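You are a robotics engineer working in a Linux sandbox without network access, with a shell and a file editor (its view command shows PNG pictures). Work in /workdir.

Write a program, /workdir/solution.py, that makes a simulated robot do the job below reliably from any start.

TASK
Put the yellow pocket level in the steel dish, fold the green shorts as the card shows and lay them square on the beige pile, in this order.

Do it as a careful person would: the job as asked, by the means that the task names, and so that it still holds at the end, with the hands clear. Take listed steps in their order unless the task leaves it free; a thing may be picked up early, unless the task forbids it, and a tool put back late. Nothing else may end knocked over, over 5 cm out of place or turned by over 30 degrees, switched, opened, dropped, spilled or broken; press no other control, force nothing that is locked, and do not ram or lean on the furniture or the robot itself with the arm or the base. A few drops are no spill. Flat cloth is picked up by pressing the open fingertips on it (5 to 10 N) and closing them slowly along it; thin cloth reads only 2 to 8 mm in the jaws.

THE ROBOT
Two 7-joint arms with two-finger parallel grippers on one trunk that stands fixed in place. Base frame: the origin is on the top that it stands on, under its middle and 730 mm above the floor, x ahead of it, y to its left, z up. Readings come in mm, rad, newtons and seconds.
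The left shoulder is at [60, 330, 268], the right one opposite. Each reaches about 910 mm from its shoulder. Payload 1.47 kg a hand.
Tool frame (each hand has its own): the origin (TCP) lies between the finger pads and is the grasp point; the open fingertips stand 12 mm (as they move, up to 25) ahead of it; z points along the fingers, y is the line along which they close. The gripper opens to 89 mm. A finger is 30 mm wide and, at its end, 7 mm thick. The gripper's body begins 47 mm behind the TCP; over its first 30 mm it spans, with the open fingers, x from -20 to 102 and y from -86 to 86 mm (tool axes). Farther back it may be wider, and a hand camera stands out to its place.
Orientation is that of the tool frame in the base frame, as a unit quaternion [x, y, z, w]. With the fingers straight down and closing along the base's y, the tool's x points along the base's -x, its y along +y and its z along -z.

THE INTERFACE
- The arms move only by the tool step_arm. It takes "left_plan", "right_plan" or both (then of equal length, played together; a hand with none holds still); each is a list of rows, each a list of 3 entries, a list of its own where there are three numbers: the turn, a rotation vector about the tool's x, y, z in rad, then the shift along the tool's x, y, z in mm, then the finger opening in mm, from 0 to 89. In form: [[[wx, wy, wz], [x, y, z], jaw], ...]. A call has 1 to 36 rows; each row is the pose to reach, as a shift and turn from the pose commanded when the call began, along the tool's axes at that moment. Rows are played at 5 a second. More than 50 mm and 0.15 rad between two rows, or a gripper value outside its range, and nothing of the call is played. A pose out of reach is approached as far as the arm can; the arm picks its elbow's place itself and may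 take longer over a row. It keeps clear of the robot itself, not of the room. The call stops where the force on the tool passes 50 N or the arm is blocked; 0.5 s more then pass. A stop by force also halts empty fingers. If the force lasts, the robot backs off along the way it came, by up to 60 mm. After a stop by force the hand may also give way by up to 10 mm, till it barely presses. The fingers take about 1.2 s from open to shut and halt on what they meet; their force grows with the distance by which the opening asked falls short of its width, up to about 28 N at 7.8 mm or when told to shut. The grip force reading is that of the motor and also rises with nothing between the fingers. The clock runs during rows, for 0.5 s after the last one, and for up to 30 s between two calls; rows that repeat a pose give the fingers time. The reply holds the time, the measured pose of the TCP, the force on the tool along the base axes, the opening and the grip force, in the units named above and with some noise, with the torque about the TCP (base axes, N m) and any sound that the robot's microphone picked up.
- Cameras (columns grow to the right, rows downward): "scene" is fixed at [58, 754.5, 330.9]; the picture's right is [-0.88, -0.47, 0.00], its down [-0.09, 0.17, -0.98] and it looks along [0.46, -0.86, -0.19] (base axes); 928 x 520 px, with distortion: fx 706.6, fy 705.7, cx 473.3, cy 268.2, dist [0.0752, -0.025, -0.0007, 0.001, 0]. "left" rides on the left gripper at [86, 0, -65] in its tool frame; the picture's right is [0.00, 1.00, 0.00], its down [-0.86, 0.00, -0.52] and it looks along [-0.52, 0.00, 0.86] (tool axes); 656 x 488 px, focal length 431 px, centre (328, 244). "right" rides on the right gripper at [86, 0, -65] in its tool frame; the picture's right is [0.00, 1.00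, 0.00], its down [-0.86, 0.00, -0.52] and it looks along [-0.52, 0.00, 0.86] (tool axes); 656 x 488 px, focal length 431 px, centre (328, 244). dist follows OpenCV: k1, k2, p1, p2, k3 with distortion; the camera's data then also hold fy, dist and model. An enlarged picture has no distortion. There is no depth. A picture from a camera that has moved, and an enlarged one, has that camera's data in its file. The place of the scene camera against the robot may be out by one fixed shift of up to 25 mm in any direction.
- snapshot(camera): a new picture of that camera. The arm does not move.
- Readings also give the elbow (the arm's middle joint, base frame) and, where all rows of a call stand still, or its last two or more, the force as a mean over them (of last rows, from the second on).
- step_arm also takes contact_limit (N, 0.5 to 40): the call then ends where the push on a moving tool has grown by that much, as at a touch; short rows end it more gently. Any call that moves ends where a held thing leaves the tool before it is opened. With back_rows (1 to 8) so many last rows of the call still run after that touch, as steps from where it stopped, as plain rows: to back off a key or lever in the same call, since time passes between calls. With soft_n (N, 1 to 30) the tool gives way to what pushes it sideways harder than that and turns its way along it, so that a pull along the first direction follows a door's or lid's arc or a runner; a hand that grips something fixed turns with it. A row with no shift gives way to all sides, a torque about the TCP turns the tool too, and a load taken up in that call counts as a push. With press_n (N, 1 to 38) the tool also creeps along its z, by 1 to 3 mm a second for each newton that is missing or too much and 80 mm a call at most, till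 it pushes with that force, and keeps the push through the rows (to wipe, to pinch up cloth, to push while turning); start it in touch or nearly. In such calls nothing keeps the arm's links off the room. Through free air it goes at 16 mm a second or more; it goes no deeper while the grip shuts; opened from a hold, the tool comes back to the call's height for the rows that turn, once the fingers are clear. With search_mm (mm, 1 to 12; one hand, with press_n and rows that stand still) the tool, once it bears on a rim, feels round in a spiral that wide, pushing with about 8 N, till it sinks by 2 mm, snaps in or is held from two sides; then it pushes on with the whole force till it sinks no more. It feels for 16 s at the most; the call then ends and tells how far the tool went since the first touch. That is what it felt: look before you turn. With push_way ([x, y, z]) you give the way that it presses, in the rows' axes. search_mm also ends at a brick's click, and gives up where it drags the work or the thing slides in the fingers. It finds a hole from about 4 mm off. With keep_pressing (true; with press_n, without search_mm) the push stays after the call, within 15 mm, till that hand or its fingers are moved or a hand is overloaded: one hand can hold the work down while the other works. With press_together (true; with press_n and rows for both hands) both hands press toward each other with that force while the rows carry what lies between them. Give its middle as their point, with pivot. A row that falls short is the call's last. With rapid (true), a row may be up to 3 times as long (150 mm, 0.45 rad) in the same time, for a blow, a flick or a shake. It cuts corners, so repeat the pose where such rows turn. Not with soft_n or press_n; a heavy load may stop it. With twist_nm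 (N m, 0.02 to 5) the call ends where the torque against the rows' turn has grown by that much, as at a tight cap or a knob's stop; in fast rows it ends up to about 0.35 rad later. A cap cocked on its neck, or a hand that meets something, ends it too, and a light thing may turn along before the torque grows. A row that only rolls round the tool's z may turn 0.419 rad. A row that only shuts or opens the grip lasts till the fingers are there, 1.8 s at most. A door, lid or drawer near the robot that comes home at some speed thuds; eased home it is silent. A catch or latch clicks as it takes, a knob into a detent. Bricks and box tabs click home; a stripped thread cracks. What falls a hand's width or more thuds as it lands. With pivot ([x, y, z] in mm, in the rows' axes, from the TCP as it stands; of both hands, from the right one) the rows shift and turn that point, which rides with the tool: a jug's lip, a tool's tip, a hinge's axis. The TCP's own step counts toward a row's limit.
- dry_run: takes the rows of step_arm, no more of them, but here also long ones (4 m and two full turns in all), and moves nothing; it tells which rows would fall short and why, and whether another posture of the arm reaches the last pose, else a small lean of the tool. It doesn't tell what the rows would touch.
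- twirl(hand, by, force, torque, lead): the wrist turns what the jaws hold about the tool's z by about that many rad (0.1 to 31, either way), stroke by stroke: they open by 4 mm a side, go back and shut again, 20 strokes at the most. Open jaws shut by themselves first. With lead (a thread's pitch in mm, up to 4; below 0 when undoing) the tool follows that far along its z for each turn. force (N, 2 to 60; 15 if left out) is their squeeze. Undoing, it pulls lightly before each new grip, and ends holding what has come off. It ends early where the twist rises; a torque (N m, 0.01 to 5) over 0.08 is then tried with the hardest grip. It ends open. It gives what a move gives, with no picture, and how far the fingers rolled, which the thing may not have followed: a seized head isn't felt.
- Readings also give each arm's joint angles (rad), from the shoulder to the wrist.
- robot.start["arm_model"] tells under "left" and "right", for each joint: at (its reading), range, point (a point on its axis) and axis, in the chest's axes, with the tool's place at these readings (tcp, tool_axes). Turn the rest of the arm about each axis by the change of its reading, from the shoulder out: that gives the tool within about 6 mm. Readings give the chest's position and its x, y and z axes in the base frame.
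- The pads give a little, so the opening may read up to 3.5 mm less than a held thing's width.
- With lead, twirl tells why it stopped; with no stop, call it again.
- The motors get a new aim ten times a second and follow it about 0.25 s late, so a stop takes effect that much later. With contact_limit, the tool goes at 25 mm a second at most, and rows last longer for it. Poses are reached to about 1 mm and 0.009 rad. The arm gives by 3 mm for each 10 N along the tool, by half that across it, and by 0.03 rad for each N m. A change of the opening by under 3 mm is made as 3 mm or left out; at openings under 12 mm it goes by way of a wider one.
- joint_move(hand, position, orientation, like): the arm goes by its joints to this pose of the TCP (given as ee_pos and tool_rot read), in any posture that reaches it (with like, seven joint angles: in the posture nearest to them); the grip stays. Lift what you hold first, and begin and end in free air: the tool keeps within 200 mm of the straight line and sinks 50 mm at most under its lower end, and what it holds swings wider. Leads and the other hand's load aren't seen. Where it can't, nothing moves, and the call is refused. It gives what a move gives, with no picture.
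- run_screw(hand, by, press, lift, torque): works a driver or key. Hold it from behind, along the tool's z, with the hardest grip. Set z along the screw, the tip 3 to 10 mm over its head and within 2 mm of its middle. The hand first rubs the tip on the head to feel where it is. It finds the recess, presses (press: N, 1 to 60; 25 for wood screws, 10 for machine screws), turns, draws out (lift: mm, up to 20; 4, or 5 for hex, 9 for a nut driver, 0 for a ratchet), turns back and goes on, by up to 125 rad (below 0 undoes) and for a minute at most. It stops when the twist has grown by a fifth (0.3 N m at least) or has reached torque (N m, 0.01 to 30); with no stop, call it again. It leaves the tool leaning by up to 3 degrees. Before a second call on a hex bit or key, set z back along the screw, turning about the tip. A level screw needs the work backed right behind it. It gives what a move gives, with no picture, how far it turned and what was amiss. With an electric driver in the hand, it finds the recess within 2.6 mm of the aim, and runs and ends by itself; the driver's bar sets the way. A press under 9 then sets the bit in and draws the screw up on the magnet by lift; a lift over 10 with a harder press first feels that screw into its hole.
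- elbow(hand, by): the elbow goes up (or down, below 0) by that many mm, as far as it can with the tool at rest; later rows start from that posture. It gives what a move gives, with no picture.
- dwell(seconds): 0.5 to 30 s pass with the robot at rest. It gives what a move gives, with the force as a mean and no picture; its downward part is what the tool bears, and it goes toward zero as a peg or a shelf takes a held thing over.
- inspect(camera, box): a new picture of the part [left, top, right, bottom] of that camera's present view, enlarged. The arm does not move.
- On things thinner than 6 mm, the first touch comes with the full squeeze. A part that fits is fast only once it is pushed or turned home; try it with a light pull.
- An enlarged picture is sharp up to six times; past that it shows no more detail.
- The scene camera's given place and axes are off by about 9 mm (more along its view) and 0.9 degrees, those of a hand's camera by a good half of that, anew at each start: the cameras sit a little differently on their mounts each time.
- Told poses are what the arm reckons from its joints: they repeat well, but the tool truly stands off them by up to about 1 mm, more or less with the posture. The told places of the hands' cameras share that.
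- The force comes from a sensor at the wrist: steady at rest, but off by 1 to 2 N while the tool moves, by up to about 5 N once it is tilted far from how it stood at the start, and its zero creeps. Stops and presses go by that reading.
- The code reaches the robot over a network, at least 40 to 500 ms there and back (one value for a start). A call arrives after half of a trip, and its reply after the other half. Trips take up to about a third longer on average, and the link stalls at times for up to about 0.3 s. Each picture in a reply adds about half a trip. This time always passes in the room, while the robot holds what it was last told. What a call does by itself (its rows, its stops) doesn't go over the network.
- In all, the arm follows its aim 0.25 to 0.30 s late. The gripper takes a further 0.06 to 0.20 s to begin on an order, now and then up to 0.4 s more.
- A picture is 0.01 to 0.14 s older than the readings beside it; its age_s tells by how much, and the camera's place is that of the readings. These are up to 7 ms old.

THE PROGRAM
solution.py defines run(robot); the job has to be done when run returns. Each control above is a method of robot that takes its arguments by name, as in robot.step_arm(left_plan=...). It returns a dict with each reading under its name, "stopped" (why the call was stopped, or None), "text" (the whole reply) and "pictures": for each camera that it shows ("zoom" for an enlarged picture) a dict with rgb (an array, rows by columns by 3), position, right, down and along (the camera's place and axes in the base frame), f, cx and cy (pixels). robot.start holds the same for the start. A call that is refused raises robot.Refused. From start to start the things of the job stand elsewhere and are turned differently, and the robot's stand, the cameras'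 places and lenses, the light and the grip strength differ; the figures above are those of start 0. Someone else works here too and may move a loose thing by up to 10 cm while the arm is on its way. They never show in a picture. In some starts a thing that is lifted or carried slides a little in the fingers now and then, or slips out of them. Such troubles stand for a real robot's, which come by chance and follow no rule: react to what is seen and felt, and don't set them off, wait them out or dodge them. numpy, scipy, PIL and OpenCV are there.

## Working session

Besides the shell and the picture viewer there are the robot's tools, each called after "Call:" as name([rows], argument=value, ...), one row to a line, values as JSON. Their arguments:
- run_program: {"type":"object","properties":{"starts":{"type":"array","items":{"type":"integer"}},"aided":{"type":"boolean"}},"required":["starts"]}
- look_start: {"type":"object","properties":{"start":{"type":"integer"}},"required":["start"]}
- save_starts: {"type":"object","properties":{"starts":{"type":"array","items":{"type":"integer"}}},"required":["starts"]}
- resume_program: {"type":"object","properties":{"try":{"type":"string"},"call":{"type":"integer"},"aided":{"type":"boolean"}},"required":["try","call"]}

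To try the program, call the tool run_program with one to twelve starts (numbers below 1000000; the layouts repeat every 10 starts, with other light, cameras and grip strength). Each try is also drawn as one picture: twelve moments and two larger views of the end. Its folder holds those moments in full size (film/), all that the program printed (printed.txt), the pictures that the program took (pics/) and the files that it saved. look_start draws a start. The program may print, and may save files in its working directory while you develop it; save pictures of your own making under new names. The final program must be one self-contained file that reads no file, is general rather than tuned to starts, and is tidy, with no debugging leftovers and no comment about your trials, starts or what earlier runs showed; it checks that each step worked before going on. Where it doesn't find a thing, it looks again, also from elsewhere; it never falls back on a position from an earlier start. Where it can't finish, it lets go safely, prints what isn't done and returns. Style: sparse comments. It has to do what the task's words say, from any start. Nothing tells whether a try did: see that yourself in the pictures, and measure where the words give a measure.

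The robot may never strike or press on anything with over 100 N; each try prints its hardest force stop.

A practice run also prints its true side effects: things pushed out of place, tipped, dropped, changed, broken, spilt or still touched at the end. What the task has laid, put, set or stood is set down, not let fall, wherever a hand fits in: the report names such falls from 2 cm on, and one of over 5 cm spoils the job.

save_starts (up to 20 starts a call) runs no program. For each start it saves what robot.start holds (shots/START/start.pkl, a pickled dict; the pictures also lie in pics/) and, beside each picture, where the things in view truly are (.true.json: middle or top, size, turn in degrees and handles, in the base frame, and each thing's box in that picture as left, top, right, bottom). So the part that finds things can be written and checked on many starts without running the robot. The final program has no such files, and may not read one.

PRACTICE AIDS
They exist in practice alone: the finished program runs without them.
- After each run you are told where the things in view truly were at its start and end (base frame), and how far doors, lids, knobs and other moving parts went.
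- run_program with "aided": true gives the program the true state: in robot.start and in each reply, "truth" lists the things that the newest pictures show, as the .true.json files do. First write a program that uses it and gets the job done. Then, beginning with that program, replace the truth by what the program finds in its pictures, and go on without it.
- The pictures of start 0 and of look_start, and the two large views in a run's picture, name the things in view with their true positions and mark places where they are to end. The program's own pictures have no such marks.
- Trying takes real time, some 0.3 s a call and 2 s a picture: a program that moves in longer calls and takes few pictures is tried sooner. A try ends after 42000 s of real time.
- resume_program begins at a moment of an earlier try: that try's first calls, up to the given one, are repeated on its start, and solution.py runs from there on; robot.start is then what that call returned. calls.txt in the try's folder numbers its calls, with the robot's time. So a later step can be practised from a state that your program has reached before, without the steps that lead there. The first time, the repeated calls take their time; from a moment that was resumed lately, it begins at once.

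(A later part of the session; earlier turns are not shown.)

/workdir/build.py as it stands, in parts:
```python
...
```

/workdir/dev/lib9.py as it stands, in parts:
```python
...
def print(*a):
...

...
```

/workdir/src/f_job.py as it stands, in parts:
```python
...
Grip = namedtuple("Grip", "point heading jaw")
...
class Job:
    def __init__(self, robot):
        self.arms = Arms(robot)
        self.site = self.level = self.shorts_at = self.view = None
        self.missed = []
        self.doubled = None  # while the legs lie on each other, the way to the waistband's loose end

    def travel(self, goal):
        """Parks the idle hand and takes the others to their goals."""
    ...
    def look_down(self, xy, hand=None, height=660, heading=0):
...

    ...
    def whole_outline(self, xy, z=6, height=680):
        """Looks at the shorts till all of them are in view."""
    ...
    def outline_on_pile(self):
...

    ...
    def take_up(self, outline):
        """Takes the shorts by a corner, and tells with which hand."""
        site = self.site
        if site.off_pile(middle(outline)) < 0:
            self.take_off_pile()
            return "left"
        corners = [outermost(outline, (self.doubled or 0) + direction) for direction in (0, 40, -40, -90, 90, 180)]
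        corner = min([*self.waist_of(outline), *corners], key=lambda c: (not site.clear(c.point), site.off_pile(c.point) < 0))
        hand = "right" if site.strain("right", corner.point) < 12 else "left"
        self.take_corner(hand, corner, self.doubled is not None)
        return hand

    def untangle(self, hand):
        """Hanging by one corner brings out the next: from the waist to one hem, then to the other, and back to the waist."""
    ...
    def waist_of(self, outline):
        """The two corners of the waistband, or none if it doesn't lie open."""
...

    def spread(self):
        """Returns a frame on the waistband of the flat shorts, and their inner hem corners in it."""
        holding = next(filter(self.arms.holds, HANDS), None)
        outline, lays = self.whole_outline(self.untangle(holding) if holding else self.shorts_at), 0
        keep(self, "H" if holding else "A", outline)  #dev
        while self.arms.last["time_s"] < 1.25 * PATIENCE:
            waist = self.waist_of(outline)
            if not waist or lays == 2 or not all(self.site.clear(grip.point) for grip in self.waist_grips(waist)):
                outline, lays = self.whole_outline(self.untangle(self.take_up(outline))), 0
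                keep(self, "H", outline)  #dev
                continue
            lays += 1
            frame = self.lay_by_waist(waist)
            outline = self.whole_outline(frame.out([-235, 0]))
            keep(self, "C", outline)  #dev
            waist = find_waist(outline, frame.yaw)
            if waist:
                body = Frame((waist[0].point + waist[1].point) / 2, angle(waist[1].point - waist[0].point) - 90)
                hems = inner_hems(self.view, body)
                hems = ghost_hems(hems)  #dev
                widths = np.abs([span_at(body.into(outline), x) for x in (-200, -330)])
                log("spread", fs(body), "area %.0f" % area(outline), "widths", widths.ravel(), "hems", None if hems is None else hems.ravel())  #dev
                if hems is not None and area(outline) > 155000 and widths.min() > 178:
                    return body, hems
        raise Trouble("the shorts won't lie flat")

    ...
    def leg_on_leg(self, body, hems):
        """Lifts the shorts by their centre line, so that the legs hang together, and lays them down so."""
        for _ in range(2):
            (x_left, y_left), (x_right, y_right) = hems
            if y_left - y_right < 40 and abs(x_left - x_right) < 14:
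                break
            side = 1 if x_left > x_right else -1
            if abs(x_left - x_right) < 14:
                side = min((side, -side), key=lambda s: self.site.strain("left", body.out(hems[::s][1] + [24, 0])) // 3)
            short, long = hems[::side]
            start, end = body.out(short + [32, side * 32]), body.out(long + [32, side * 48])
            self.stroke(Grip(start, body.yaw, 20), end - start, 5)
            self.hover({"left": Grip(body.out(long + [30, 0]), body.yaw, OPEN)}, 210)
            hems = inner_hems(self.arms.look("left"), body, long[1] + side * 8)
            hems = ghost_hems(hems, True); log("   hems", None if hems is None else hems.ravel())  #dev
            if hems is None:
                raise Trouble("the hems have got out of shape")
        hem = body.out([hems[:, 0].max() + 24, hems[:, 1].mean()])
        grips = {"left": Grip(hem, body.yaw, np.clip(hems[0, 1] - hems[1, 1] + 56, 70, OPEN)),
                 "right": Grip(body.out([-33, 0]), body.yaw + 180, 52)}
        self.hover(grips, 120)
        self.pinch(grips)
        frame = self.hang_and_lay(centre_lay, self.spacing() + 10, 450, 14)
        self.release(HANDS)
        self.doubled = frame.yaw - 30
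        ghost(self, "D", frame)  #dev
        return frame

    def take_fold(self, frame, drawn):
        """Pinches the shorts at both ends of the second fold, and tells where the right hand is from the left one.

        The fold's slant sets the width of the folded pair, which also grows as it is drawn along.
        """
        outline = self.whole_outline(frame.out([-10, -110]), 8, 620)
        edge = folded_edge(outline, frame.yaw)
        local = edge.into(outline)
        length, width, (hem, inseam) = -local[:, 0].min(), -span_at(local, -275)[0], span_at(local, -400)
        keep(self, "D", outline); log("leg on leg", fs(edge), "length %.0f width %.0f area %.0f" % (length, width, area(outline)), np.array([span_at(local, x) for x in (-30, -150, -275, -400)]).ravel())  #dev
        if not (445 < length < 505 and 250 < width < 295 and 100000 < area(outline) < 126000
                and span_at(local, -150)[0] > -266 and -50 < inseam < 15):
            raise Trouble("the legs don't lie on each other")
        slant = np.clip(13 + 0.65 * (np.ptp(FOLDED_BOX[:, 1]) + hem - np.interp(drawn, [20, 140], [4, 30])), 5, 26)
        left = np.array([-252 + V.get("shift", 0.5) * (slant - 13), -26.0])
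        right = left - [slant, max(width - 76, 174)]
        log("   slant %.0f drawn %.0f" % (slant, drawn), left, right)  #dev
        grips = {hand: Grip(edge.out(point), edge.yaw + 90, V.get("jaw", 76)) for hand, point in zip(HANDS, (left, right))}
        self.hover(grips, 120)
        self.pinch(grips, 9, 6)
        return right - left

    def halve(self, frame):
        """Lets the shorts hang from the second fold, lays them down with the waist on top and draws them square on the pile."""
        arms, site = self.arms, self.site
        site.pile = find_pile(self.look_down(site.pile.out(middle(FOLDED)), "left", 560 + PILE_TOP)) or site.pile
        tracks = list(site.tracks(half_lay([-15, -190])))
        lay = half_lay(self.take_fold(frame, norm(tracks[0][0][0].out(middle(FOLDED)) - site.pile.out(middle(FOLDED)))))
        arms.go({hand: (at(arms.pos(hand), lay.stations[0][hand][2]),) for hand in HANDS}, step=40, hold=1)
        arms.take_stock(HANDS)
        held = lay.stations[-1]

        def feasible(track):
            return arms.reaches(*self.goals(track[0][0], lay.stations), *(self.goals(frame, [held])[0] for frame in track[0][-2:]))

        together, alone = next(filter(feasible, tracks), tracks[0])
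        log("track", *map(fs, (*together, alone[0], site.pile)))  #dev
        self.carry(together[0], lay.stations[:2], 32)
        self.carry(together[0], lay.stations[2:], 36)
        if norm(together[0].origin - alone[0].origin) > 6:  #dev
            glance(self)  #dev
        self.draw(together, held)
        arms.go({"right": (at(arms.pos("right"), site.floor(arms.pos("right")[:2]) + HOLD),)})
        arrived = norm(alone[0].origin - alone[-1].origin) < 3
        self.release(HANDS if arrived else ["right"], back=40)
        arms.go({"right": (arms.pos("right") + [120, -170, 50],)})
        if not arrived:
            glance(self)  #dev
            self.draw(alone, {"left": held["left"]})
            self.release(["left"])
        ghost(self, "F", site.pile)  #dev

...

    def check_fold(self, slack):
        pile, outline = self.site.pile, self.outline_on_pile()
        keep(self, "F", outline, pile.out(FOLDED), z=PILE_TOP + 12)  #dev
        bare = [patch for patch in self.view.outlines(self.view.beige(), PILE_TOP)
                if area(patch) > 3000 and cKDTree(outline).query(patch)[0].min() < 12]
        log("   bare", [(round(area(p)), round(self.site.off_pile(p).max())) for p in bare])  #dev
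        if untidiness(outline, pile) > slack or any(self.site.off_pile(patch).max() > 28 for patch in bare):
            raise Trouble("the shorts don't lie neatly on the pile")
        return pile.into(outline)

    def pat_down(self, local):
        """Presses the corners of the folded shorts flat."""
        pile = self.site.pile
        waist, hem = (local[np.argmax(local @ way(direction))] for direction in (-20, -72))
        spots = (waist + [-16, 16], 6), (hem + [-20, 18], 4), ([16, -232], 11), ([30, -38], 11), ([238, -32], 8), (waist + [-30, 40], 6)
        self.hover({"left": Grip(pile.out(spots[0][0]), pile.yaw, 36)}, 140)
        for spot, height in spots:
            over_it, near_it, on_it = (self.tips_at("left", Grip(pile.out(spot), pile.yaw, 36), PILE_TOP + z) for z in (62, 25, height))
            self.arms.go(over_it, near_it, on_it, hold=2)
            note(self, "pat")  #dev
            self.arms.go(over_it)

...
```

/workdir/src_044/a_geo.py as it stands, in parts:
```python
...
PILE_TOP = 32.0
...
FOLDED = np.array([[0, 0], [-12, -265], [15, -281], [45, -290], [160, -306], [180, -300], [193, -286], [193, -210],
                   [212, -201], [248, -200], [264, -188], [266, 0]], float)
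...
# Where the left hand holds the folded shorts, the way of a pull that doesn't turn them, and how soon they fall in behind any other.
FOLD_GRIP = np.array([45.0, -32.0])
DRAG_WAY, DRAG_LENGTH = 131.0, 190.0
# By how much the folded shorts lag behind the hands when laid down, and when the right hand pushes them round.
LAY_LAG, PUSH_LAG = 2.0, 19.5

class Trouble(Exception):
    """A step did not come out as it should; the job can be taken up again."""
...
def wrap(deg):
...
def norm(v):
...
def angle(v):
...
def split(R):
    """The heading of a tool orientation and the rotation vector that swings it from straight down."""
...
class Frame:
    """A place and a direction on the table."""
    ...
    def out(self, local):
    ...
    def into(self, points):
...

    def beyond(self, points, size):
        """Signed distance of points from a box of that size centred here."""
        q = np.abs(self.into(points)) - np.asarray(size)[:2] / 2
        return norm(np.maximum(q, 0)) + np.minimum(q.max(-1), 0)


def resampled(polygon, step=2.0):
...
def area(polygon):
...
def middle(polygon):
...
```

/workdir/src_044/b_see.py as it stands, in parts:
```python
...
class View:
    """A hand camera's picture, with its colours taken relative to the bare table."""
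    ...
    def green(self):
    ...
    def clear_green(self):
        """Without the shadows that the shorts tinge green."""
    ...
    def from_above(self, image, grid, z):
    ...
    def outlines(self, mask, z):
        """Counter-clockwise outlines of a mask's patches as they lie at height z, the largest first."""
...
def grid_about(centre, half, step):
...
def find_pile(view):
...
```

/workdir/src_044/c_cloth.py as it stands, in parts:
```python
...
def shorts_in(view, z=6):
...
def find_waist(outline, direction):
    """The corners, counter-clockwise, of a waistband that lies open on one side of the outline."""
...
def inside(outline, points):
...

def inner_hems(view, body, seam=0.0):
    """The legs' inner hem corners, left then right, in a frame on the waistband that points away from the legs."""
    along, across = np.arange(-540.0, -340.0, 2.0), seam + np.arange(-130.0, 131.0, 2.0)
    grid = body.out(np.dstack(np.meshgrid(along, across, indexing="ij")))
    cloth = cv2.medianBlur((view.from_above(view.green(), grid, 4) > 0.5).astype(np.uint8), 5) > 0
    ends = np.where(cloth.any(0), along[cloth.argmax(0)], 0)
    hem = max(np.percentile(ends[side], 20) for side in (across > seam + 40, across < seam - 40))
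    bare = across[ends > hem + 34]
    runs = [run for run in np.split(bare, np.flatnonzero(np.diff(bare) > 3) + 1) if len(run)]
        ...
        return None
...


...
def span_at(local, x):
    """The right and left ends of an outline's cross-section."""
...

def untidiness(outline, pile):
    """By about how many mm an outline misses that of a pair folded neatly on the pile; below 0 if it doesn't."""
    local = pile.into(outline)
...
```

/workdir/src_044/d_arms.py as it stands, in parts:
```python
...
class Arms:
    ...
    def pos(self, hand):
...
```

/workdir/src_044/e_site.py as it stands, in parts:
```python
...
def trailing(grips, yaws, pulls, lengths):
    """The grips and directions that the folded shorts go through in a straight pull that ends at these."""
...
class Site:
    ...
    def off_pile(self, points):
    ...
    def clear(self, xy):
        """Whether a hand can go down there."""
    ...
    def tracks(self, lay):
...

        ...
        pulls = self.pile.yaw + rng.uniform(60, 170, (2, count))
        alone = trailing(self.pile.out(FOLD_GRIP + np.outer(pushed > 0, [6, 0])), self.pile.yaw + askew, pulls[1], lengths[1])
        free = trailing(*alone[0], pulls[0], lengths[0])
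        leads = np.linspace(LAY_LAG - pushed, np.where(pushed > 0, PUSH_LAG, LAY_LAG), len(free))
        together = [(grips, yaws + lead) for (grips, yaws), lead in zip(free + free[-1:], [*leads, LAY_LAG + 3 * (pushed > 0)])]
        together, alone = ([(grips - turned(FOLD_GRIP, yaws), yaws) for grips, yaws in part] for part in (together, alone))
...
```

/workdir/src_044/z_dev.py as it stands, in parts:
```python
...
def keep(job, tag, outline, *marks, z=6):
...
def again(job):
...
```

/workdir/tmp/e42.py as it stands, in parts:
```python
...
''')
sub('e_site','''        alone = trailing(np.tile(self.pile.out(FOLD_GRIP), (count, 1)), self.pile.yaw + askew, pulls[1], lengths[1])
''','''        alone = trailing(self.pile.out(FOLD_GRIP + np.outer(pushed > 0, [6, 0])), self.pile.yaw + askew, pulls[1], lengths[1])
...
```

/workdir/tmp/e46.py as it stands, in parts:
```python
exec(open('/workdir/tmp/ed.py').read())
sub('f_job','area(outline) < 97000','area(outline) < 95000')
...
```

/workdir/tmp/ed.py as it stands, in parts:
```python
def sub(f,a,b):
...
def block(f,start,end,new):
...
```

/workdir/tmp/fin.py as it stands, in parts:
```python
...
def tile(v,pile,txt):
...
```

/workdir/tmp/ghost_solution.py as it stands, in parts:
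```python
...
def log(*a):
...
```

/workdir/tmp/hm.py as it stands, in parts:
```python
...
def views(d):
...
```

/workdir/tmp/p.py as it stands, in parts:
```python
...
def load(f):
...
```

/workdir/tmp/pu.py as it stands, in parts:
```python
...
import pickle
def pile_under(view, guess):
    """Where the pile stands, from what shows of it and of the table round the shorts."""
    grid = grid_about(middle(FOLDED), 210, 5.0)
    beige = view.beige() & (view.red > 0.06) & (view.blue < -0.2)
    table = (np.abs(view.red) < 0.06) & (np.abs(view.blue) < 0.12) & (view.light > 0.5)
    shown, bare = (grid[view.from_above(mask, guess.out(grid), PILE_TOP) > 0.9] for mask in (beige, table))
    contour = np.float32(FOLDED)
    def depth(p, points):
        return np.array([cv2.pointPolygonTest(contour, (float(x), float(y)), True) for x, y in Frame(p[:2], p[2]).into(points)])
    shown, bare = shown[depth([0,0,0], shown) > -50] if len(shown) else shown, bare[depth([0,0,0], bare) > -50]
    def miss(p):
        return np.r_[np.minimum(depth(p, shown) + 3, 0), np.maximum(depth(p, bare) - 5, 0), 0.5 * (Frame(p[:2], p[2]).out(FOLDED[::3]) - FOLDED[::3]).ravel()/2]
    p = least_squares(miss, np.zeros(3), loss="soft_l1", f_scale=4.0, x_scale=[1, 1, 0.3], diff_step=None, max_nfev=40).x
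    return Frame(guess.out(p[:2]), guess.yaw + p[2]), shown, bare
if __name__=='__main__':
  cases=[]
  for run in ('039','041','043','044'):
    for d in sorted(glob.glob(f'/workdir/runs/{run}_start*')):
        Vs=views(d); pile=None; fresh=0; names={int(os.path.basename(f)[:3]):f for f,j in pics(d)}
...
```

View /workdir/tmp/a.png

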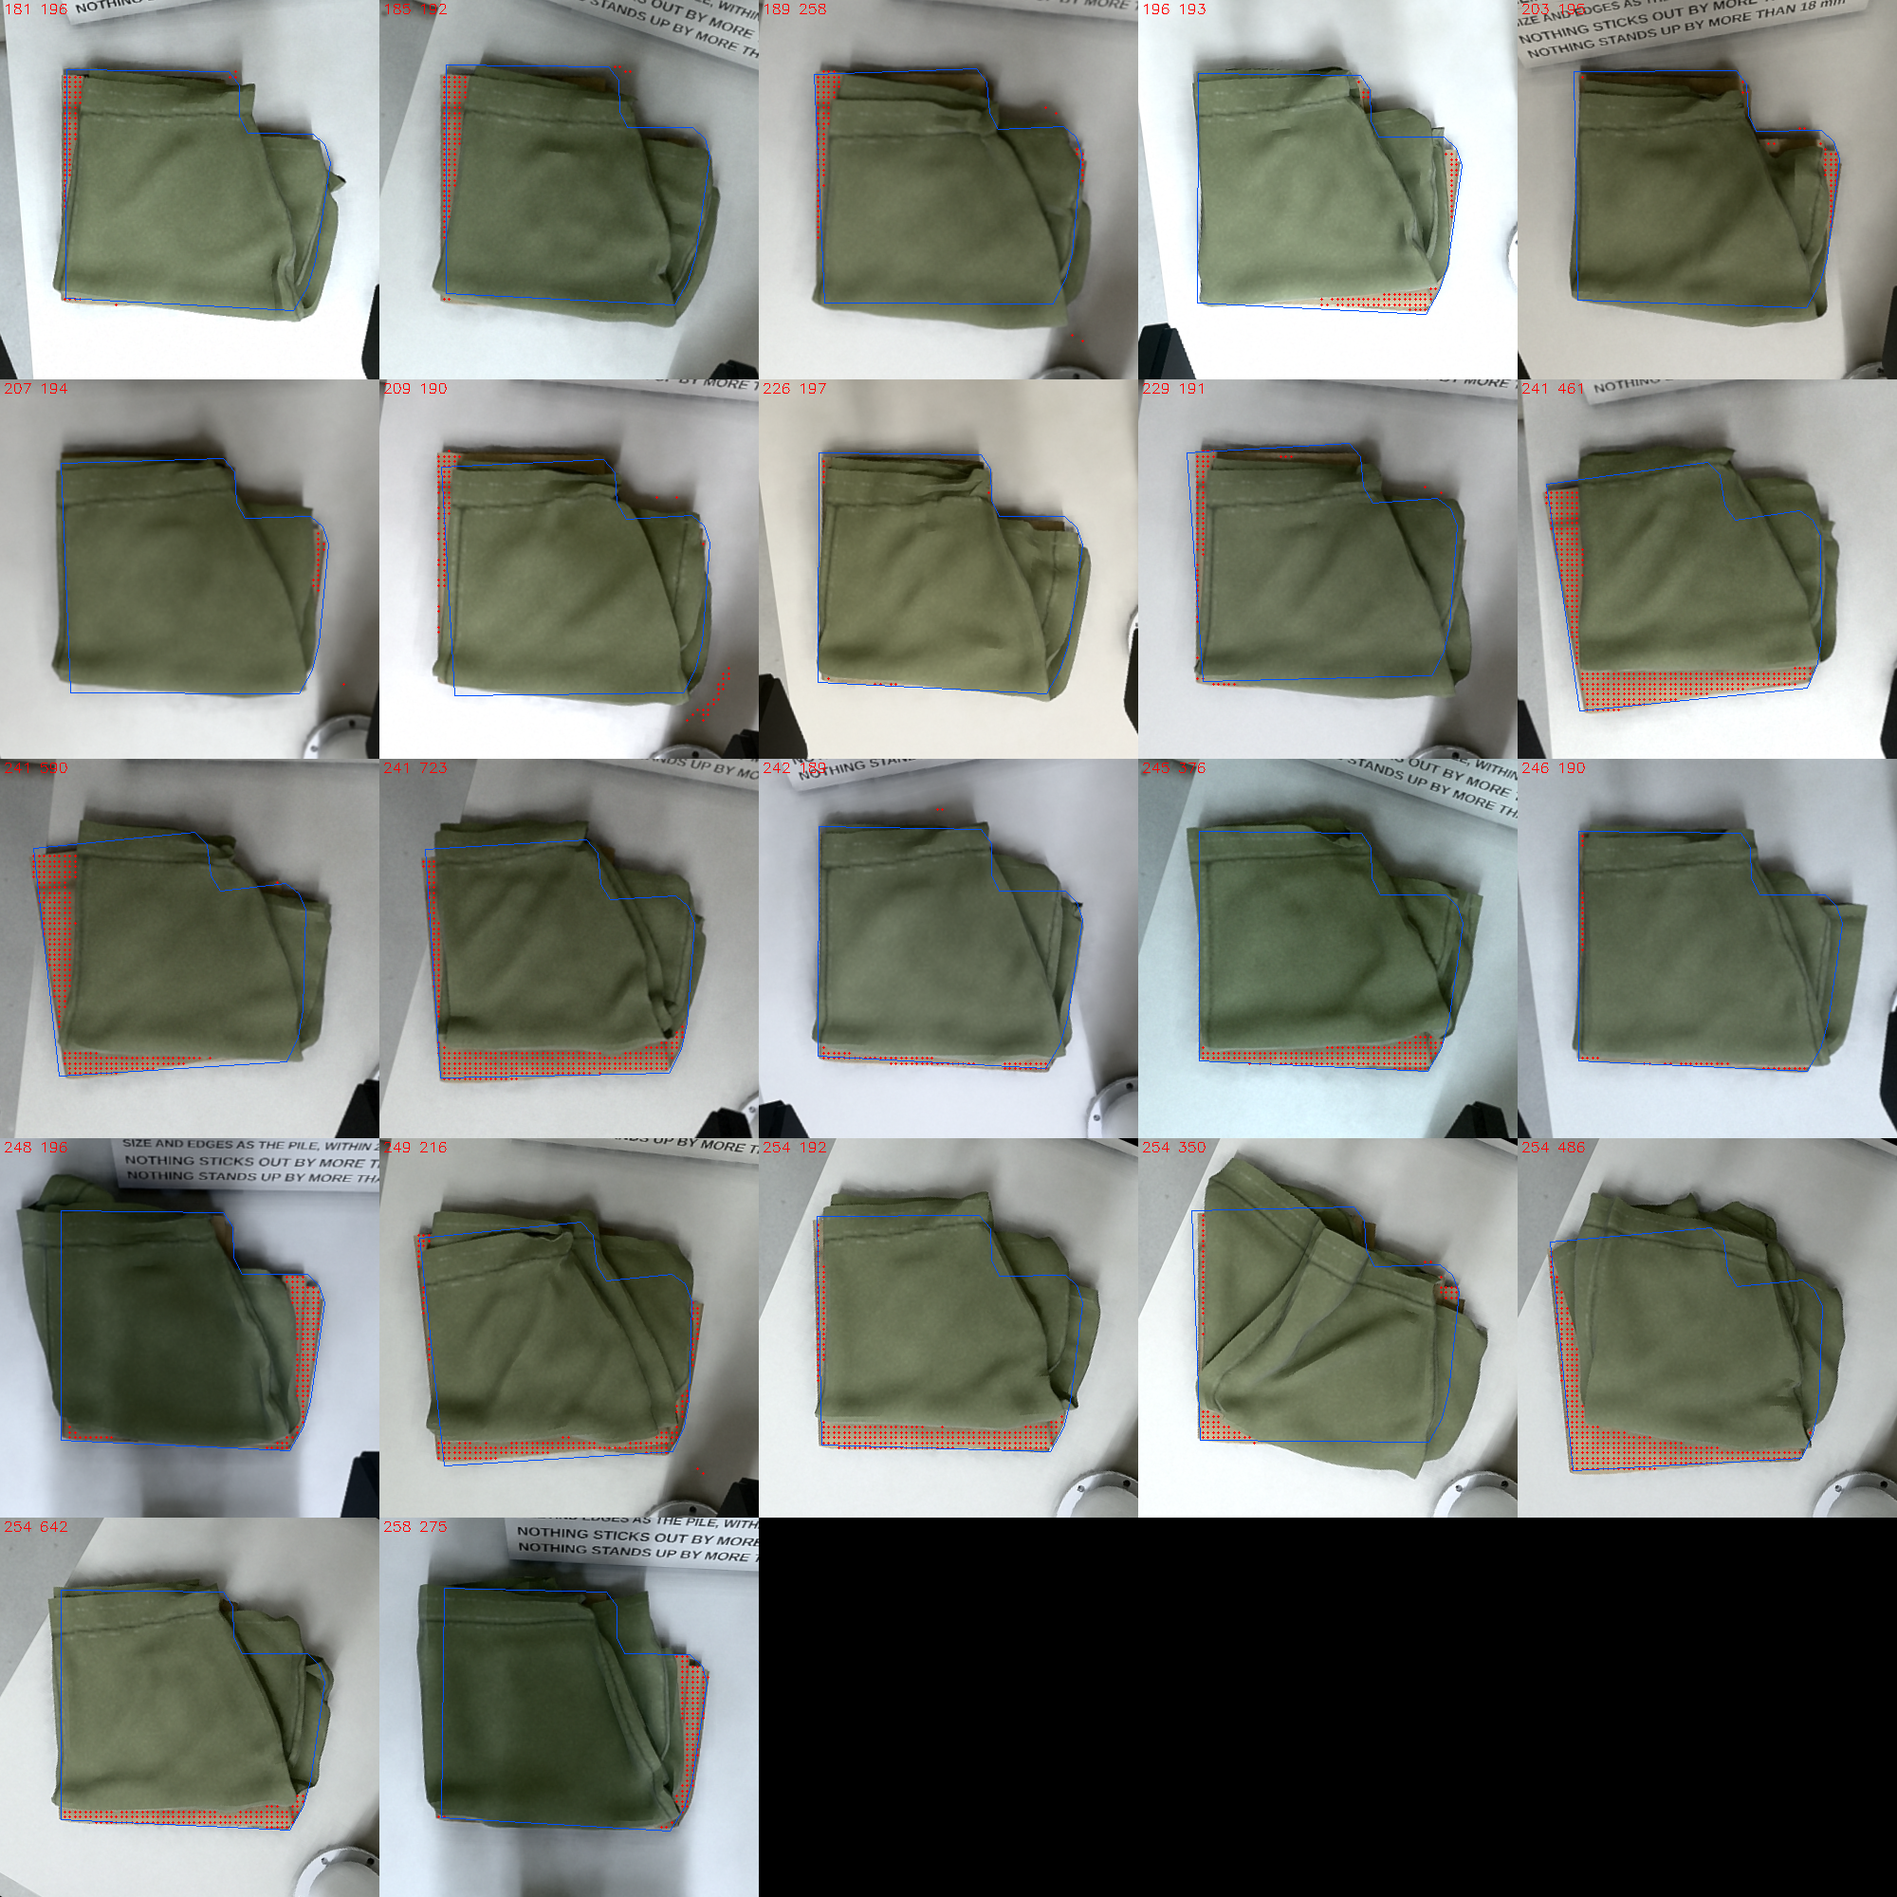

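```bash
cd /workdir && cat > tmp/pu4.py <<'EOF'
exec(open('/workdir/tmp/pu.py').read().split("if __name__=='__main__':\n  cases")[0])
def depth_in(polygon, points):
    contour = np.float32(polygon)
    return np.array([cv2.pointPolygonTest(contour, (float(x), float(y)), True) for x, y in points])

def pile_under(view, guess, L=0.4, K=0.1, O=5):
    grid = grid_about(middle(FOLDED), 230, 6.0).reshape(-1, 2)
    grid = grid[np.abs(depth_in(FOLDED, grid)) < 55]
    beige = cv2.morphologyEx((view.beige() & (view.light > L)).astype(np.uint8), cv2.MORPH_OPEN, np.ones((O, O)))
    table = (np.hypot(view.red, view.blue) < 0.08) & (view.light > 0.5)
    shown, bare = (grid[view.from_above(mask, guess.out(grid)[None], PILE_TOP)[0] > 0.9] for mask in (beige, table))
    cnt=(depth_in(FOLDED, shown) < -4).sum()
    if cnt<1: return guess,cnt
    def miss(p):
        shape = Frame(p[:2], p[2]).out(FOLDED)
        return np.r_[np.minimum(depth_in(shape, shown) + 2, 0), np.maximum(depth_in(shape, bare) - 4, 0), K * (shape - FOLDED).ravel()]
    p = least_squares(lambda p: miss(p - 100), np.full(3, 100.0), loss="soft_l1", f_scale=3.0, x_scale=[1, 1, 0.3], diff_step=1e-3, max_nfev=40).x - 100
    return Frame(guess.out(p[:2]), guess.yaw + p[2]), cnt
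kw=eval(sys.argv[1])
for d,n,vd,p,q in pickle.load(open('/workdir/tmp/fcases.pkl','rb')):
    v=View.__new__(View); v.__dict__.update(vd); p=Frame(*p); q=q and Frame(*q); t0=time.time()
    e,cnt=pile_under(v,p,**kw); o=v.outlines(v.clear_green(),44)[0]
    rel=lambda f:'%5.0f %4.0f %5.1f'%(*(p.into(f.out([130,-150]))-[130,-150]),wrap(f.yaw-p.yaw))
    if cnt or d[-3:] in('249','254'):
        print(d[-12:-9],d[-3:],n,'cnt',cnt,'est',rel(e),'| next',rel(q) if q else ' '*16,'| untidy %5.1f -> %5.1f'%(untidiness(o,p),untidiness(o,e)),'%.1fs'%(time.time()-t0))
EOF
python3 tmp/pu4.py "dict()"; python3 tmp/pu4.py "dict(O=3,K=0.05)"
```

```text
041 207 194 cnt 1 est    -5   -5   2.1 | next                  | untidy  -0.8 ->  -0.7 0.2s
041 209 190 cnt 25 est   -11  -11   2.9 | next                  | untidy  -1.6 ->  -1.0 0.2s
044 241 461 cnt 165 est   -14   19   8.0 | next   -12   20  11.0 | untidy   1.1 ->   6.9 0.3s
044 241 590 cnt 95 est    -2   17   6.9 | next     0   18   9.2 | untidy  -2.7 ->  10.4 0.2s
044 241 723 cnt 93 est   -11    7   4.3 | next                  | untidy  -1.1 ->   9.3 0.2s
044 249 216 cnt 56 est   -12    7   5.4 | next                  | untidy  -3.0 ->   4.2 0.2s
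044 254 192 cnt 9 est    -2    1   0.8 | next    -5    3   1.5 | untidy   2.1 ->   3.9 0.2s
044 254 350 cnt 0 est    -0   -0   0.0 | next     0    0  -0.0 | untidy  64.0 ->  64.0 0.0s
044 254 486 cnt 228 est   -22   20   5.6 | next   -24   22   5.6 | untidy   6.3 ->  32.0 0.2s
044 254 642 cnt 0 est    -0   -0   0.0 | next                  | untidy  -0.6 ->  -0.6 0.0s
044 258 275 cnt 4 est    -1   -3   0.3 | next                  | untidy   5.4 ->   8.4 0.1s
039 181 196 cnt 3 est     3   -5  -0.2 | next                  | untidy  -1.2 ->  -3.2 0.1s
039 185 192 cnt 1 est    11   -3  -1.0 | next                  | untidy   0.1 ->   9.3 0.3s
039 189 258 cnt 6 est    12    1   6.8 | next                  | untidy   2.6 ->  25.1 0.2s
041 207 194 cnt 2 est    -5   -6   2.0 | next                  | untidy  -0.8 ->   0.2 0.2s
041 209 190 cnt 27 est   -11  -11   2.9 | next                  | untidy  -1.6 ->  -1.1 0.2s
044 241 461 cnt 166 est   -14   20   8.6 | next   -12   20  11.0 | untidy   1.1 ->   7.3 0.1s
044 241 590 cnt 95 est    -2   17   7.1 | next     0   18   9.2 | untidy  -2.7 ->   9.3 0.2s
044 241 723 cnt 93 est   -11    7   4.5 | next                  | untidy  -1.1 ->   9.7 0.2s
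044 249 216 cnt 68 est   -13    9   6.5 | next                  | untidy  -3.0 ->   7.6 0.2s
044 254 192 cnt 9 est    -2    1   0.9 | next    -5    3   1.5 | untidy   2.1 ->   3.9 0.4s
044 254 350 cnt 1 est     5    5   1.3 | next     0    0  -0.0 | untidy  64.0 ->  68.5 0.2s
044 254 486 cnt 229 est   -23   20   5.6 | next   -24   22   5.6 | untidy   6.3 ->  32.4 0.2s
044 254 642 cnt 0 est    -0   -0   0.0 | next                  | untidy  -0.6 ->  -0.6 0.0s
044 258 275 cnt 4 est    -1   -3   0.4 | next                  | untidy   5.4 ->   8.6 0.2s
```

```bash
cd /workdir && cp -r src src_044b && python3 - <<'EOF'
exec(open('/workdir/tmp/ed.py').read())
sub('a_geo','FOLD_GRIP = np.array([45.0, -32.0])','FOLD_GRIP = np.array([42.5, -32.0])')
sub('a_geo','DRAG_WAY, DRAG_LENGTH = 131.0, 190.0','DRAG_WAY, DRAG_LENGTH = 130.0, 190.0')
sub('a_geo','LAY_LAG, PUSH_LAG = 2.0, 19.5','LAY_LAG, PUSH_LAG = 2.7, 18.0')
sub('e_site','alone = trailing(self.pile.out(FOLD_GRIP + np.outer(pushed > 0, [6, 0])), self.pile.yaw + askew, pulls[1], lengths[1])',
 'alone = trailing(np.tile(self.pile.out(FOLD_GRIP), (count, 1)), self.pile.yaw + askew, pulls[1], lengths[1])')
sub('e_site','LAY_LAG + 3 * (pushed > 0)','LAY_LAG + 1.3 * (pushed > 0)')

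sub('c_cloth','''def inner_hems(view, body, seam=0.0):''','''def depth_in(polygon, points):
    distance = cKDTree(resampled(polygon)).query(points)[0]
    return np.where(inside(polygon, points), distance, -distance)


def inner_hems(view, body, seam=0.0):''')
sub('c_cloth','''    cloth = cv2.medianBlur((view.from_above(view.green(), grid, 4) > 0.5).astype(np.uint8), 5) > 0
''','''    patches = cv2.connectedComponents(cv2.medianBlur((view.from_above(view.green(), grid, 4) > 0.5).astype(np.uint8), 5))[1]
    cloth = (patches > 0) & (np.bincount(patches.ravel())[patches] > 400)
''')
sub('c_cloth','''def untidiness(outline, pile):''','''def pile_under(view, guess):
    """Where the pile stands, from what shows of it and of the table round the shorts that lie on it."""
    grid = grid_about(middle(FOLDED), 230, 6.0).reshape(-1, 2)
    grid = grid[np.abs(depth_in(FOLDED, grid)) < 55]
    beige = cv2.morphologyEx((view.beige() & (view.light > 0.4)).astype(np.uint8), cv2.MORPH_OPEN, np.ones((5, 5)))
    table = (np.hypot(view.red, view.blue) < 0.08) & (view.light > 0.5)
    shown, bare = (grid[view.from_above(mask, guess.out(grid)[None], PILE_TOP)[0] > 0.9] for mask in (beige, table))
    if (depth_in(FOLDED, shown) < -4).sum() < 35:
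        return guess

    def miss(p):
        shape = Frame(p[:2], p[2]).out(FOLDED)
        return np.r_[np.minimum(depth_in(shape, shown) + 2, 0), np.maximum(depth_in(shape, bare) - 4, 0), 0.1 * (shape - FOLDED).ravel()]

    return guess.moved(least_squares(miss, np.zeros(3), loss="soft_l1", f_scale=3.0, x_scale=[1, 1, 0.3], max_nfev=40).x)


def untidiness(outline, pile):''')
sub('a_geo','''    def beyond(self, points, size):''','''    def moved(self, by):
        return Frame(self.out(by[:2]), self.yaw + by[2])

    def beyond(self, points, size):''')

sub('f_job','''        self.site = self.level = self.shorts_at = self.view = None
        self.missed = []
''','''        self.site = self.level = self.shorts_at = self.view = self.pile_before = None
        self.missed, self.tried, self.waist_lays = [], [], 0
        self.drag = np.zeros(3)  # how the last fold shifted and turned the pile
''')
sub('f_job','''        corner = min([*self.waist_of(outline), *corners], key=lambda c: (not site.clear(c.point), site.off_pile(c.point) < 0))
''','''        corner = min([*self.waist_of(outline), *corners], key=lambda c: (
            not site.clear(c.point), sum(norm(c.point - point) < 20 for point in self.tried) // 2, site.off_pile(c.point) < 0))
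        self.tried.append(corner.point)
''')
sub('f_job','''        self.doubled = None
        for _ in range(3):
            other, side''','''        self.doubled, self.tried, self.waist_lays = None, [], 0
        for _ in range(3):
            other, side''')
sub('f_job','outline, lays = self.whole_outline(self.untangle(holding) if holding else self.shorts_at), 0','outline = self.whole_outline(self.untangle(holding) if holding else self.shorts_at)')
sub('f_job','if not waist or lays == 2 or','if not waist or self.waist_lays == 2 or')
sub('f_job','outline, lays = self.whole_outline(self.untangle(self.take_up(outline))), 0','outline = self.whole_outline(self.untangle(self.take_up(outline)))')
sub('f_job','            lays += 1\n','            self.waist_lays += 1\n')
sub('f_job','area(outline) > 155000','area(outline) > 169000')
sub('f_job','Grip(body.out([-33, 0]), body.yaw + 180, 52)','Grip(body.out([-29, 0]), body.yaw + 180, 50)')
sub('f_job','and span_at(local, -150)[0] > -266 and -50 < inseam < 15):','and span_at(local, -30)[0] > -212 and span_at(local, -150)[0] > -266 and -50 < inseam < 15):')
sub('f_job','''        site.pile = find_pile(self.look_down(site.pile.out(middle(FOLDED)), "left", 560 + PILE_TOP)) or site.pile
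''','''        self.pile_before = find_pile(self.look_down(site.pile.out(middle(FOLDED)), "left", 560 + PILE_TOP)) or site.pile
        # A pile that has been dragged along once will most likely be so again.
        site.pile = self.pile_before.moved(0.7 * self.drag)
''')
block('f_job','''    def check_fold(self, slack):''','''    def pat_down(self, local):''','''    def check_fold(self, slack):
        outline = self.outline_on_pile()
        pile = self.site.pile = pile_under(self.view, self.site.pile)
        self.drag = np.r_[self.pile_before.into(pile.origin), wrap(pile.yaw - self.pile_before.yaw)]
        keep(self, "F", outline, pile.out(FOLDED), z=PILE_TOP + 12); log("   drag", self.drag)  #dev
        if untidiness(outline, pile) > slack:
            raise Trouble("the shorts don't lie neatly on the pile")
        return pile.into(outline)

''')
EOF
cat tmp/ed.py; sed -n '/def check_fold/,/def fold/p' src/f_job.py
for d in runs/0[34]*_start*; do [ -f $d/log.txt ] && echo "${d##*/} $(grep -E '^level' $d/log.txt | sed 's/.*dish \(([^)]*)\).*/\1/' | sed -n '1p;$p' | tr '\n' ' ')"; done | tail -48 | paste - - -
```

```text
def sub(f,a,b):
    f='/workdir/src/'+f.removesuffix('.py')+'.py'; s=open(f).read(); assert s.count(a)==1,(f,s.count(a),a); open(f,'w').write(s.replace(a,b))
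def block(f,start,end,new):
    f='/workdir/src/'+f.removesuffix('.py')+'.py'; s=open(f).read(); assert s.count(start)==1,(f,start); i=s.index(start); j=s.index(end,i+1) if end else len(s); open(f,'w').write(s[:i]+new+s[j:])
    def check_fold(self, slack):
        outline = self.outline_on_pile()
        pile = self.site.pile = pile_under(self.view, self.site.pile)
        self.drag = np.r_[self.pile_before.into(pile.origin), wrap(pile.yaw - self.pile_before.yaw)]
        keep(self, "F", outline, pile.out(FOLDED), z=PILE_TOP + 12); log("   drag", self.drag)  #dev
        if untidiness(outline, pile) > slack:
            raise Trouble("the shorts don't lie neatly on the pile")
        return pile.into(outline)

    def pat_down(self, local):
        """Presses the corners of the folded shorts flat."""
        pile = self.site.pile
        waist, hem = (local[np.argmax(local @ way(direction))] for direction in (-20, -72))
        spots = (waist + [-16, 16], 6), (hem + [-20, 18], 4), ([16, -232], 11), ([30, -38], 11), ([238, -32], 8), (waist + [-30, 40], 6)
        self.hover({"left": Grip(pile.out(spots[0][0]), pile.yaw, 36)}, 140)
        for spot, height in spots:
            over_it, near_it, on_it = (self.tips_at("left", Grip(pile.out(spot), pile.yaw, 36), PILE_TOP + z) for z in (62, 25, height))
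            self.arms.go(over_it, near_it, on_it, hold=2)
            note(self, "pat")  #dev
            self.arms.go(over_it)

    def fold(self):
036_start164 (388,-212,165.0) (388,-214,165.0) 	036_start165 (194,-106,25.0) (196,-110,25.0) 	036_start166 (322,-272,160.0) (322,-272,160.0) 
036_start167 (342,-238,115.0) (340,-238,115.0) 	036_start168 (402,-312,0.0) (402,-308,0.0) 	036_start169 (328,-270,10.0) (326,-270,10.0) 
036_start175 (198,-104,25.0) (196,-106,25.0) 	036_start176 (334,-276,160.0) (334,-278,160.0) 	037_start161 (150,-170,10.0) (150,-170,10.0) 
037_start164 (388,-212,165.0) (388,-214,165.0) 	037_start165 (190,-108,25.0) (194,-106,25.0) 	037_start168 (404,-312,0.0) (404,-312,0.0) 
039_start180 (410,-604,155.0) (410,-604,155.0) 	039_start181 (150,-166,10.0) (150,-166,10.0) 	039_start182 (272,-314,35.0) (268,-314,40.0) 
039_start183 (320,-242,90.0) (320,-236,90.0) 	039_start184 (388,-212,165.0) (388,-214,165.0) 	039_start185 (190,-108,25.0) (194,-108,25.0) 
039_start186 (324,-274,160.0) (324,-274,160.0) 	039_start187 (344,-234,115.0) (334,-240,115.0) 	039_start188 (402,-312,0.0) (402,-310,0.0) 
039_start189 (314,-276,10.0) (316,-278,5.0) 	039_start194 (394,-214,165.0) (394,-216,165.0) 	039_start196 (324,-272,160.0) (324,-272,160.0) 
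041_start200 (410,-606,155.0) (412,-604,155.0) 	041_start201 (142,-162,10.0) (144,-170,10.0) 	041_start202 (266,-314,40.0) (276,-322,25.0) 
041_start203 (320,-244,90.0) (330,-244,90.0) 	041_start204 (386,-210,165.0) (386,-210,165.0) 	041_start205 (194,-106,25.0) (192,-108,25.0) 
041_start206 (330,-278,160.0) (330,-278,160.0) 	041_start207 (334,-240,120.0) (336,-240,115.0) 	041_start208 (406,-318,0.0) (406,-318,0.0) 
041_start209 (318,-274,10.0) (320,-278,10.0) 	041_start214 (388,-214,165.0) (388,-216,165.0) 	041_start216 (334,-276,160.0) (332,-278,160.0) 
043_start220 (410,-604,155.0) (410,-602,155.0) 	043_start221 (144,-170,10.0) (144,-162,10.0) 	043_start222 (262,-316,40.0) (270,-322,25.0) 
043_start223 (328,-244,90.0) (328,-244,90.0) 	043_start224 (388,-214,165.0) (388,-214,165.0) 	043_start225 (190,-108,25.0) (192,-110,25.0) 
043_start226 (324,-274,160.0) (324,-274,160.0) 	043_start227 (338,-236,115.0) (334,-228,115.0) 	043_start228 (402,-312,0.0) (402,-312,0.0) 
043_start229 (316,-274,10.0) (316,-276,10.0) 	043_start232 (270,-320,25.0) (278,-318,25.0) 	043_start233 (322,-242,90.0) (322,-242,90.0) 
```

```bash
cd /workdir && python3 - <<'EOF'
exec(open('/workdir/tmp/ed.py').read())
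sub('f_job','np.interp(drawn, [20, 140], [4, 30])), 5, 26)','np.interp(drawn, [20, 140], [4, 35])), 3, 26)')
EOF
cat > tmp/t5.py <<'EOF'
exec(open('/workdir/tmp/hm.py').read().split("if __name__=='__main__':\n  tiles")[0])
import pickle
for d,n,vd,p,q in pickle.load(open('/workdir/tmp/fcases.pkl','rb')):
    v=View.__new__(View); v.__dict__.update(vd); p=Frame(*p); q=q and Frame(*q); t0=time.time()
    e=pile_under(v,p); o=v.outlines(v.clear_green(),44)[0]
    rel=lambda f:'%5.0f %4.0f %5.1f'%(*(p.into(f.origin)),wrap(f.yaw-p.yaw))
    if e is not p: print(d[-3:],n,'est',rel(e),'| next',rel(q) if q else ' '*16,'| untidy %5.1f -> %5.1f'%(untidiness(o,p),untidiness(o,e)),'%.1fs'%(time.time()-t0))
    if d[-3:] in ('240','242','247','243'):
        g=p.moved(np.array([-25,-4,6.])); e=pile_under(v,g); print('  wrong guess',d[-3:],rel(g),'->',rel(e),'untidy %.1f / %.1f'%(untidiness(o,p),untidiness(o,e)))
new=inner_hems; ns=dict(globals()); exec(open('/workdir/src_044/c_cloth.py').read(),ns); old=ns['inner_hems']; cnt=0
for run in ('041','043','044'):
    for d in sorted(glob.glob(f'/workdir/runs/{run}_start*')):
        b=None
        for n,v in views(d).items():
            if abs(v.pos[2]-680)<9:
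                b=None; o=shorts_in(v,6); w=o is not None and area(o)>155000 and next(filter(None,(find_waist(o,a) for a in (0,-35,35))),None)
                if not w: continue
                b=Frame((w[0].point+w[1].point)/2,angle(w[1].point-w[0].point)-90); seam=0
            elif b and 255<v.pos[2]<300 and b.into(v.pos[:2])[0]<-250: seam=b.into(v.pos[:2])[1]*0.75
            else: continue
            h0,h1=old(v,b,seam),new(v,b,seam); cnt+=1
            if (h0 is None)!=(h1 is None) or h0 is not None and np.abs(h0-h1).max()>1: print(d[-3:],n,'z %.0f'%v.pos[2],None if h0 is None else h0.ravel(),None if h1 is None else h1.ravel())
print(cnt)
EOF
python3 tmp/t5.py
```

```text
  wrong guess 240   -25   -4   6.0 ->   -25   -4   6.0 untidy -4.2 / 10.3
241 461 est   -33   -1   8.0 | next   -38   -8  11.0 | untidy   1.1 ->   6.8 0.3s
241 590 est   -19   -0   6.9 | next   -22   -5   9.2 | untidy  -2.7 ->  10.6 0.4s
241 723 est   -18    0   3.3 | next                  | untidy  -1.1 ->   6.6 0.4s
  wrong guess 242   -25   -4   6.0 ->   -25   -4   6.0 untidy -7.1 / 11.1
  wrong guess 243   -25   -4   6.0 ->   -25   -4   6.0 untidy -3.7 / 7.4
  wrong guess 247   -25   -4   6.0 ->   -25   -4   6.0 untidy -6.5 / 15.7
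249 216 est   -26   -6   5.6 | next                  | untidy  -3.0 ->   4.5 0.3s
254 486 est   -37    6   5.7 | next   -39    8   5.6 | untidy   6.3 ->  32.2 0.3s
221 105 z 680 [-470.   70. -458.  -26.] None
244 133 z 680 [-532.   24. -432.   -4.] [-440.   52. -432.   -4.]
244 232 z 680 [-386.    6. -436.  -36.] [-442.   34. -436.  -36.]
244 246 z 275 [-500.     1.7 -444.   -30.3] [-498.     1.7 -444.   -30.3]
244 263 z 276 [-496.    13.8 -494.   -12.2] [-494.    13.8 -494.   -12.2]
245 514 z 680 [-430.   66. -540.  -34.] [-430.   66. -434.  -34.]
254 290 z 680 [-456.    8. -444.  -62.] [-458.   14. -444.  -62.]
132
```

```bash
cd /workdir && cat dev/mock.py | head -70; timeout 550 python3 dev/mock.py 039_start181 2>&1 | tail -25
```

```text
import sys,os,glob,json,pickle,numpy as np,cv2,importlib.util
from scipy.spatial.transform import Rotation as Rot
run=sys.argv[1]; n=int(run.split('start')[1])
os.system('cd /workdir; cp solution.py tmp/keep_solution.py; python3 build.py ghost; cp solution.py tmp/ghost_solution.py; cp tmp/keep_solution.py solution.py')
os.makedirs('/tmp/mock',exist_ok=True); os.chdir('/tmp/mock')
spec=importlib.util.spec_from_file_location('s','/workdir/tmp/ghost_solution.py'); S=importlib.util.module_from_spec(spec); spec.loader.exec_module(S)
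pics=[]
for f in sorted(glob.glob(f'/workdir/runs/{run}/pics/*.json')):
    if 'true' in f or 'scene' in f: continue
    j=json.load(open(f)); pics.append((f,j))
class Robot:
    class Refused(Exception): pass
    def __init__(s):
        s.start=pickle.load(open(f'/workdir/shots/{n}/start.pkl','rb')); s.r={k:v for k,v in s.start.items()}; s.r['stopped']=None; s.r['text']=''
        s.calls=0
    def step_arm(s,left_plan=None,right_plan=None,**kw):
        s.r=dict(s.r); s.calls+=1
        for h,pl in (('left',left_plan),('right',right_plan)):
            if pl is None: continue
            assert 1<=len(pl)<=36
            k=3 if kw.get('rapid') else 1
            prev=[[0,0,0],[0,0,0]]
            for row in pl:
                assert np.linalg.norm(np.subtract(row[1],prev[1]))<=50*k and (Rot.from_rotvec(prev[0]).inv()*Rot.from_rotvec(row[0])).magnitude()<=.15*k and 0<=row[2]<=89,(row,prev)
                prev=row
            R=Rot.from_quat(s.r[h+'_tool_rot']); s.r[h+'_ee_pos']=(np.array(s.r[h+'_ee_pos'])+R.apply(pl[-1][1])).tolist()
            s.r[h+'_tool_rot']=(R*Rot.from_rotvec(pl[-1][0])).as_quat().tolist(); s.r[h+'_finger_gap']=max(pl[-1][2],5)
        s.r['time_s']+=0.2*len(left_plan or right_plan)+0.6
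        return s.r
    def joint_move(s,hand,position,orientation,like):
        s.r=dict(s.r); s.r[hand+'_ee_pos']=position; s.r[hand+'_tool_rot']=orientation; s.r[hand+'_joint angles']=like; s.r['time_s']+=2; return s.r
    def dry_run(s,**kw): return {'text':'fine'}
    def snapshot(s,camera):
        if camera=='scene': return {}
        R=Rot.from_quat(s.r[camera+'_tool_rot']); eye=np.array(s.r[camera+'_ee_pos'])+R.apply([86,0,-65]); right=R.apply([0,1,0])
        def d(p):
            c=p[1].get('camera',p[1]); return np.linalg.norm(np.array(c['position'])-eye)+300*np.linalg.norm(np.array(c['right'])-right)
        f,j=min((p for p in pics if camera in os.path.basename(p[0])),key=d); c=dict(j.get('camera',j))
        c['rgb']=cv2.imread(f[:-5]+'.png')[:,:,::-1]; c['position']=np.array(c['position'])
        return {'pictures':{camera:c}}
robot=Robot(); S.FORCE=True
S.troubled=lambda job: None
S.setup(robot); job=S.Job(S.Spy(robot)); job.survey()
try: job.fold()
except S.Trouble as e: print('end',e)
job.let_go(); print(robot.calls, robot.r['time_s'])
ok 1657
Setback with the shorts: once more
end enough
107 281.3999999999999
```

```bash
cd /workdir && python3 tmp/plan3.py 0123456789 "[dict()]" | cut -c1-200; python3 build.py final && python3 -m py_compile solution.py && (python3 -m pyflakes solution.py 2>/dev/null || true); grep -nE "#dev|log\(|GHOST|V\.get|note\(|keep\(|glance|ghost|open\(|pressing\(" solution.py; grep -n "#" solution.py | cut -c1-190; grep -n "FOLD_GRIP =\|pile_under\|waist_lays\|self.drag\|PATIENCE" solution.py; wc solution.py; diff final_044.py solution.py | wc -l
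```

```text
{}
L 0[226.6 374.5] 4 cost 2.5    track askew -0.1 pushed 0 lengths [35.5  0. ] pulls [102.8 142.8] yaws [ 4. -2. -4. -4.] lean [9. 4. 0.] 3.0s
L 1[149.8 625.3] 5 cost 12.1    track askew -1.0 pushed 12 lengths [  0. 136.] pulls [119.7 107.7] yaws [ 5. 32. 14. -5.] lean [50. 45. 20.] 2.6s
L 2[253.6 596.5] -8 cost 2.6    track askew -0.4 pushed 0 lengths [81.8  0. ] pulls [122.4 103.1] yaws [ -8. -12. -14. -14.] lean [34. 30. 21.] 2.6s
L 3[247.  605.7] 0 cost 6.4    track askew -0.8 pushed 5 lengths [66.8  0. ] pulls [101.2 152.5] yaws [ 0. 10. -8. -7.] lean [50. 46. 27.] 2.9s
L 4[151.  640.3] 3 cost 14.2    track askew 0.7 pushed 24 lengths [80.2 50.1] pulls [126.4 136.4] yaws [ 3. 41. 23. 24.] lean [50. 45. 38.] 2.5s
L 5[269.9 644. ] -7 cost 8.9    track askew -0.2 pushed 22 lengths [82.  0.] pulls [139.4  97.5] yaws [-7. 35. 17. 17.] lean [49. 45. 39.] 2.3s
L 6[154.1 567.4] 11 cost 7.7    track askew 0.8 pushed 0 lengths [  0.  201.8] pulls [129.3 122.4] yaws [11. 11.  8. -8.] lean [46. 41.  0.] 2.5s
L 7[256.3 627.9] -10 cost 2.8    track askew 0.1 pushed 0 lengths [77.6  0. ] pulls [148.  143.3] yaws [-10.  -1.  -4.  -4.] lean [38. 34. 19.] 2.4s
L 8[240.6 471.1] 2 cost 5.5    track askew -0.6 pushed 0 lengths [2.6 0. ] pulls [163.7 153.7] yaws [ 2.  3. -0.  0.] lean [24. 19.  0.] 2.7s
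L 9[224.  619.3] 1 cost 4.5    track askew -1.3 pushed 0 lengths [75.3  0. ] pulls [151.3 130.1] yaws [ 1. 11.  9. 10.] lean [51. 46. 14.] 2.8s
ok 1491
159:        red, blue, light = np.log(im[..., 0] / im[..., 1]), np.log(im[..., 2] / im[..., 1]), im.mean(-1)
242:    grey = cv2.GaussianBlur(view.from_above(np.log(view.light), grid, DISH[2]), (0, 0), 0.8)
24:PATIENCE = 1050.0  # seconds after which no new fold is begun
32:# Outline of a folded pair from the corner where its two folds meet: x toward the waistband, y to the left.
36:# Where the left hand holds the folded shorts, the way of a pull that doesn't turn them, and how soon they fall in behind any other.
39:# By how much the folded shorts lag behind the hands when laid down, and when the right hand pushes them round.
47:# Geometry
147:# Pictures
310:# The shorts' outline
312:Corner = namedtuple("Corner", "point ahead behind")  # with the ways of its two edges, counter-clockwise
448:# The arms
636:        # Close to its own shoulder the arm only gets down in plain rows.
692:# Room to work
694:# In a frame of its own: the hands' stations as (x, y, z, heading), the table that the cloth sweeps, and the next grips.
890:# The job
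917:        self.drag = np.zeros(3)  # how the last fold shifted and turned the pile
918:        self.doubled = None  # while the legs lie on each other, the way to the waistband's loose end
962:    # The level
1059:    # Handling cloth
1222:    # Spreading
1306:                # So small a patch means that both legs have come along together.
1362:    # Folding
1414:        # A pile that has been dragged along once will most likely be so again.
1473:                # Shorts that still hang from one hand are untangled from there, but not twice running.
24:PATIENCE = 1050.0  # seconds after which no new fold is begun
37:FOLD_GRIP = np.array([42.5, -32.0])
423:def pile_under(view, guess):
916:        self.missed, self.tried, self.waist_lays = [], [], 0
917:        self.drag = np.zeros(3)  # how the last fold shifted and turned the pile
1289:        self.doubled, self.tried, self.waist_lays = None, [], 0
1345:        while self.arms.last["time_s"] < 1.25 * PATIENCE:
1347:            if not waist or self.waist_lays == 2 or not all(self.site.clear(grip.point) for grip in self.waist_grips(waist)):
1350:            self.waist_lays += 1
1415:        site.pile = self.pile_before.moved(0.7 * self.drag)
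1444:        pile = self.site.pile = pile_under(self.view, self.site.pile)
1445:        self.drag = np.r_[self.pile_before.into(pile.origin), wrap(pile.yaw - self.pile_before.yaw)]
1477:            if arms.last["time_s"] > PATIENCE:
 1491  8638 72733 solution.py
114
```

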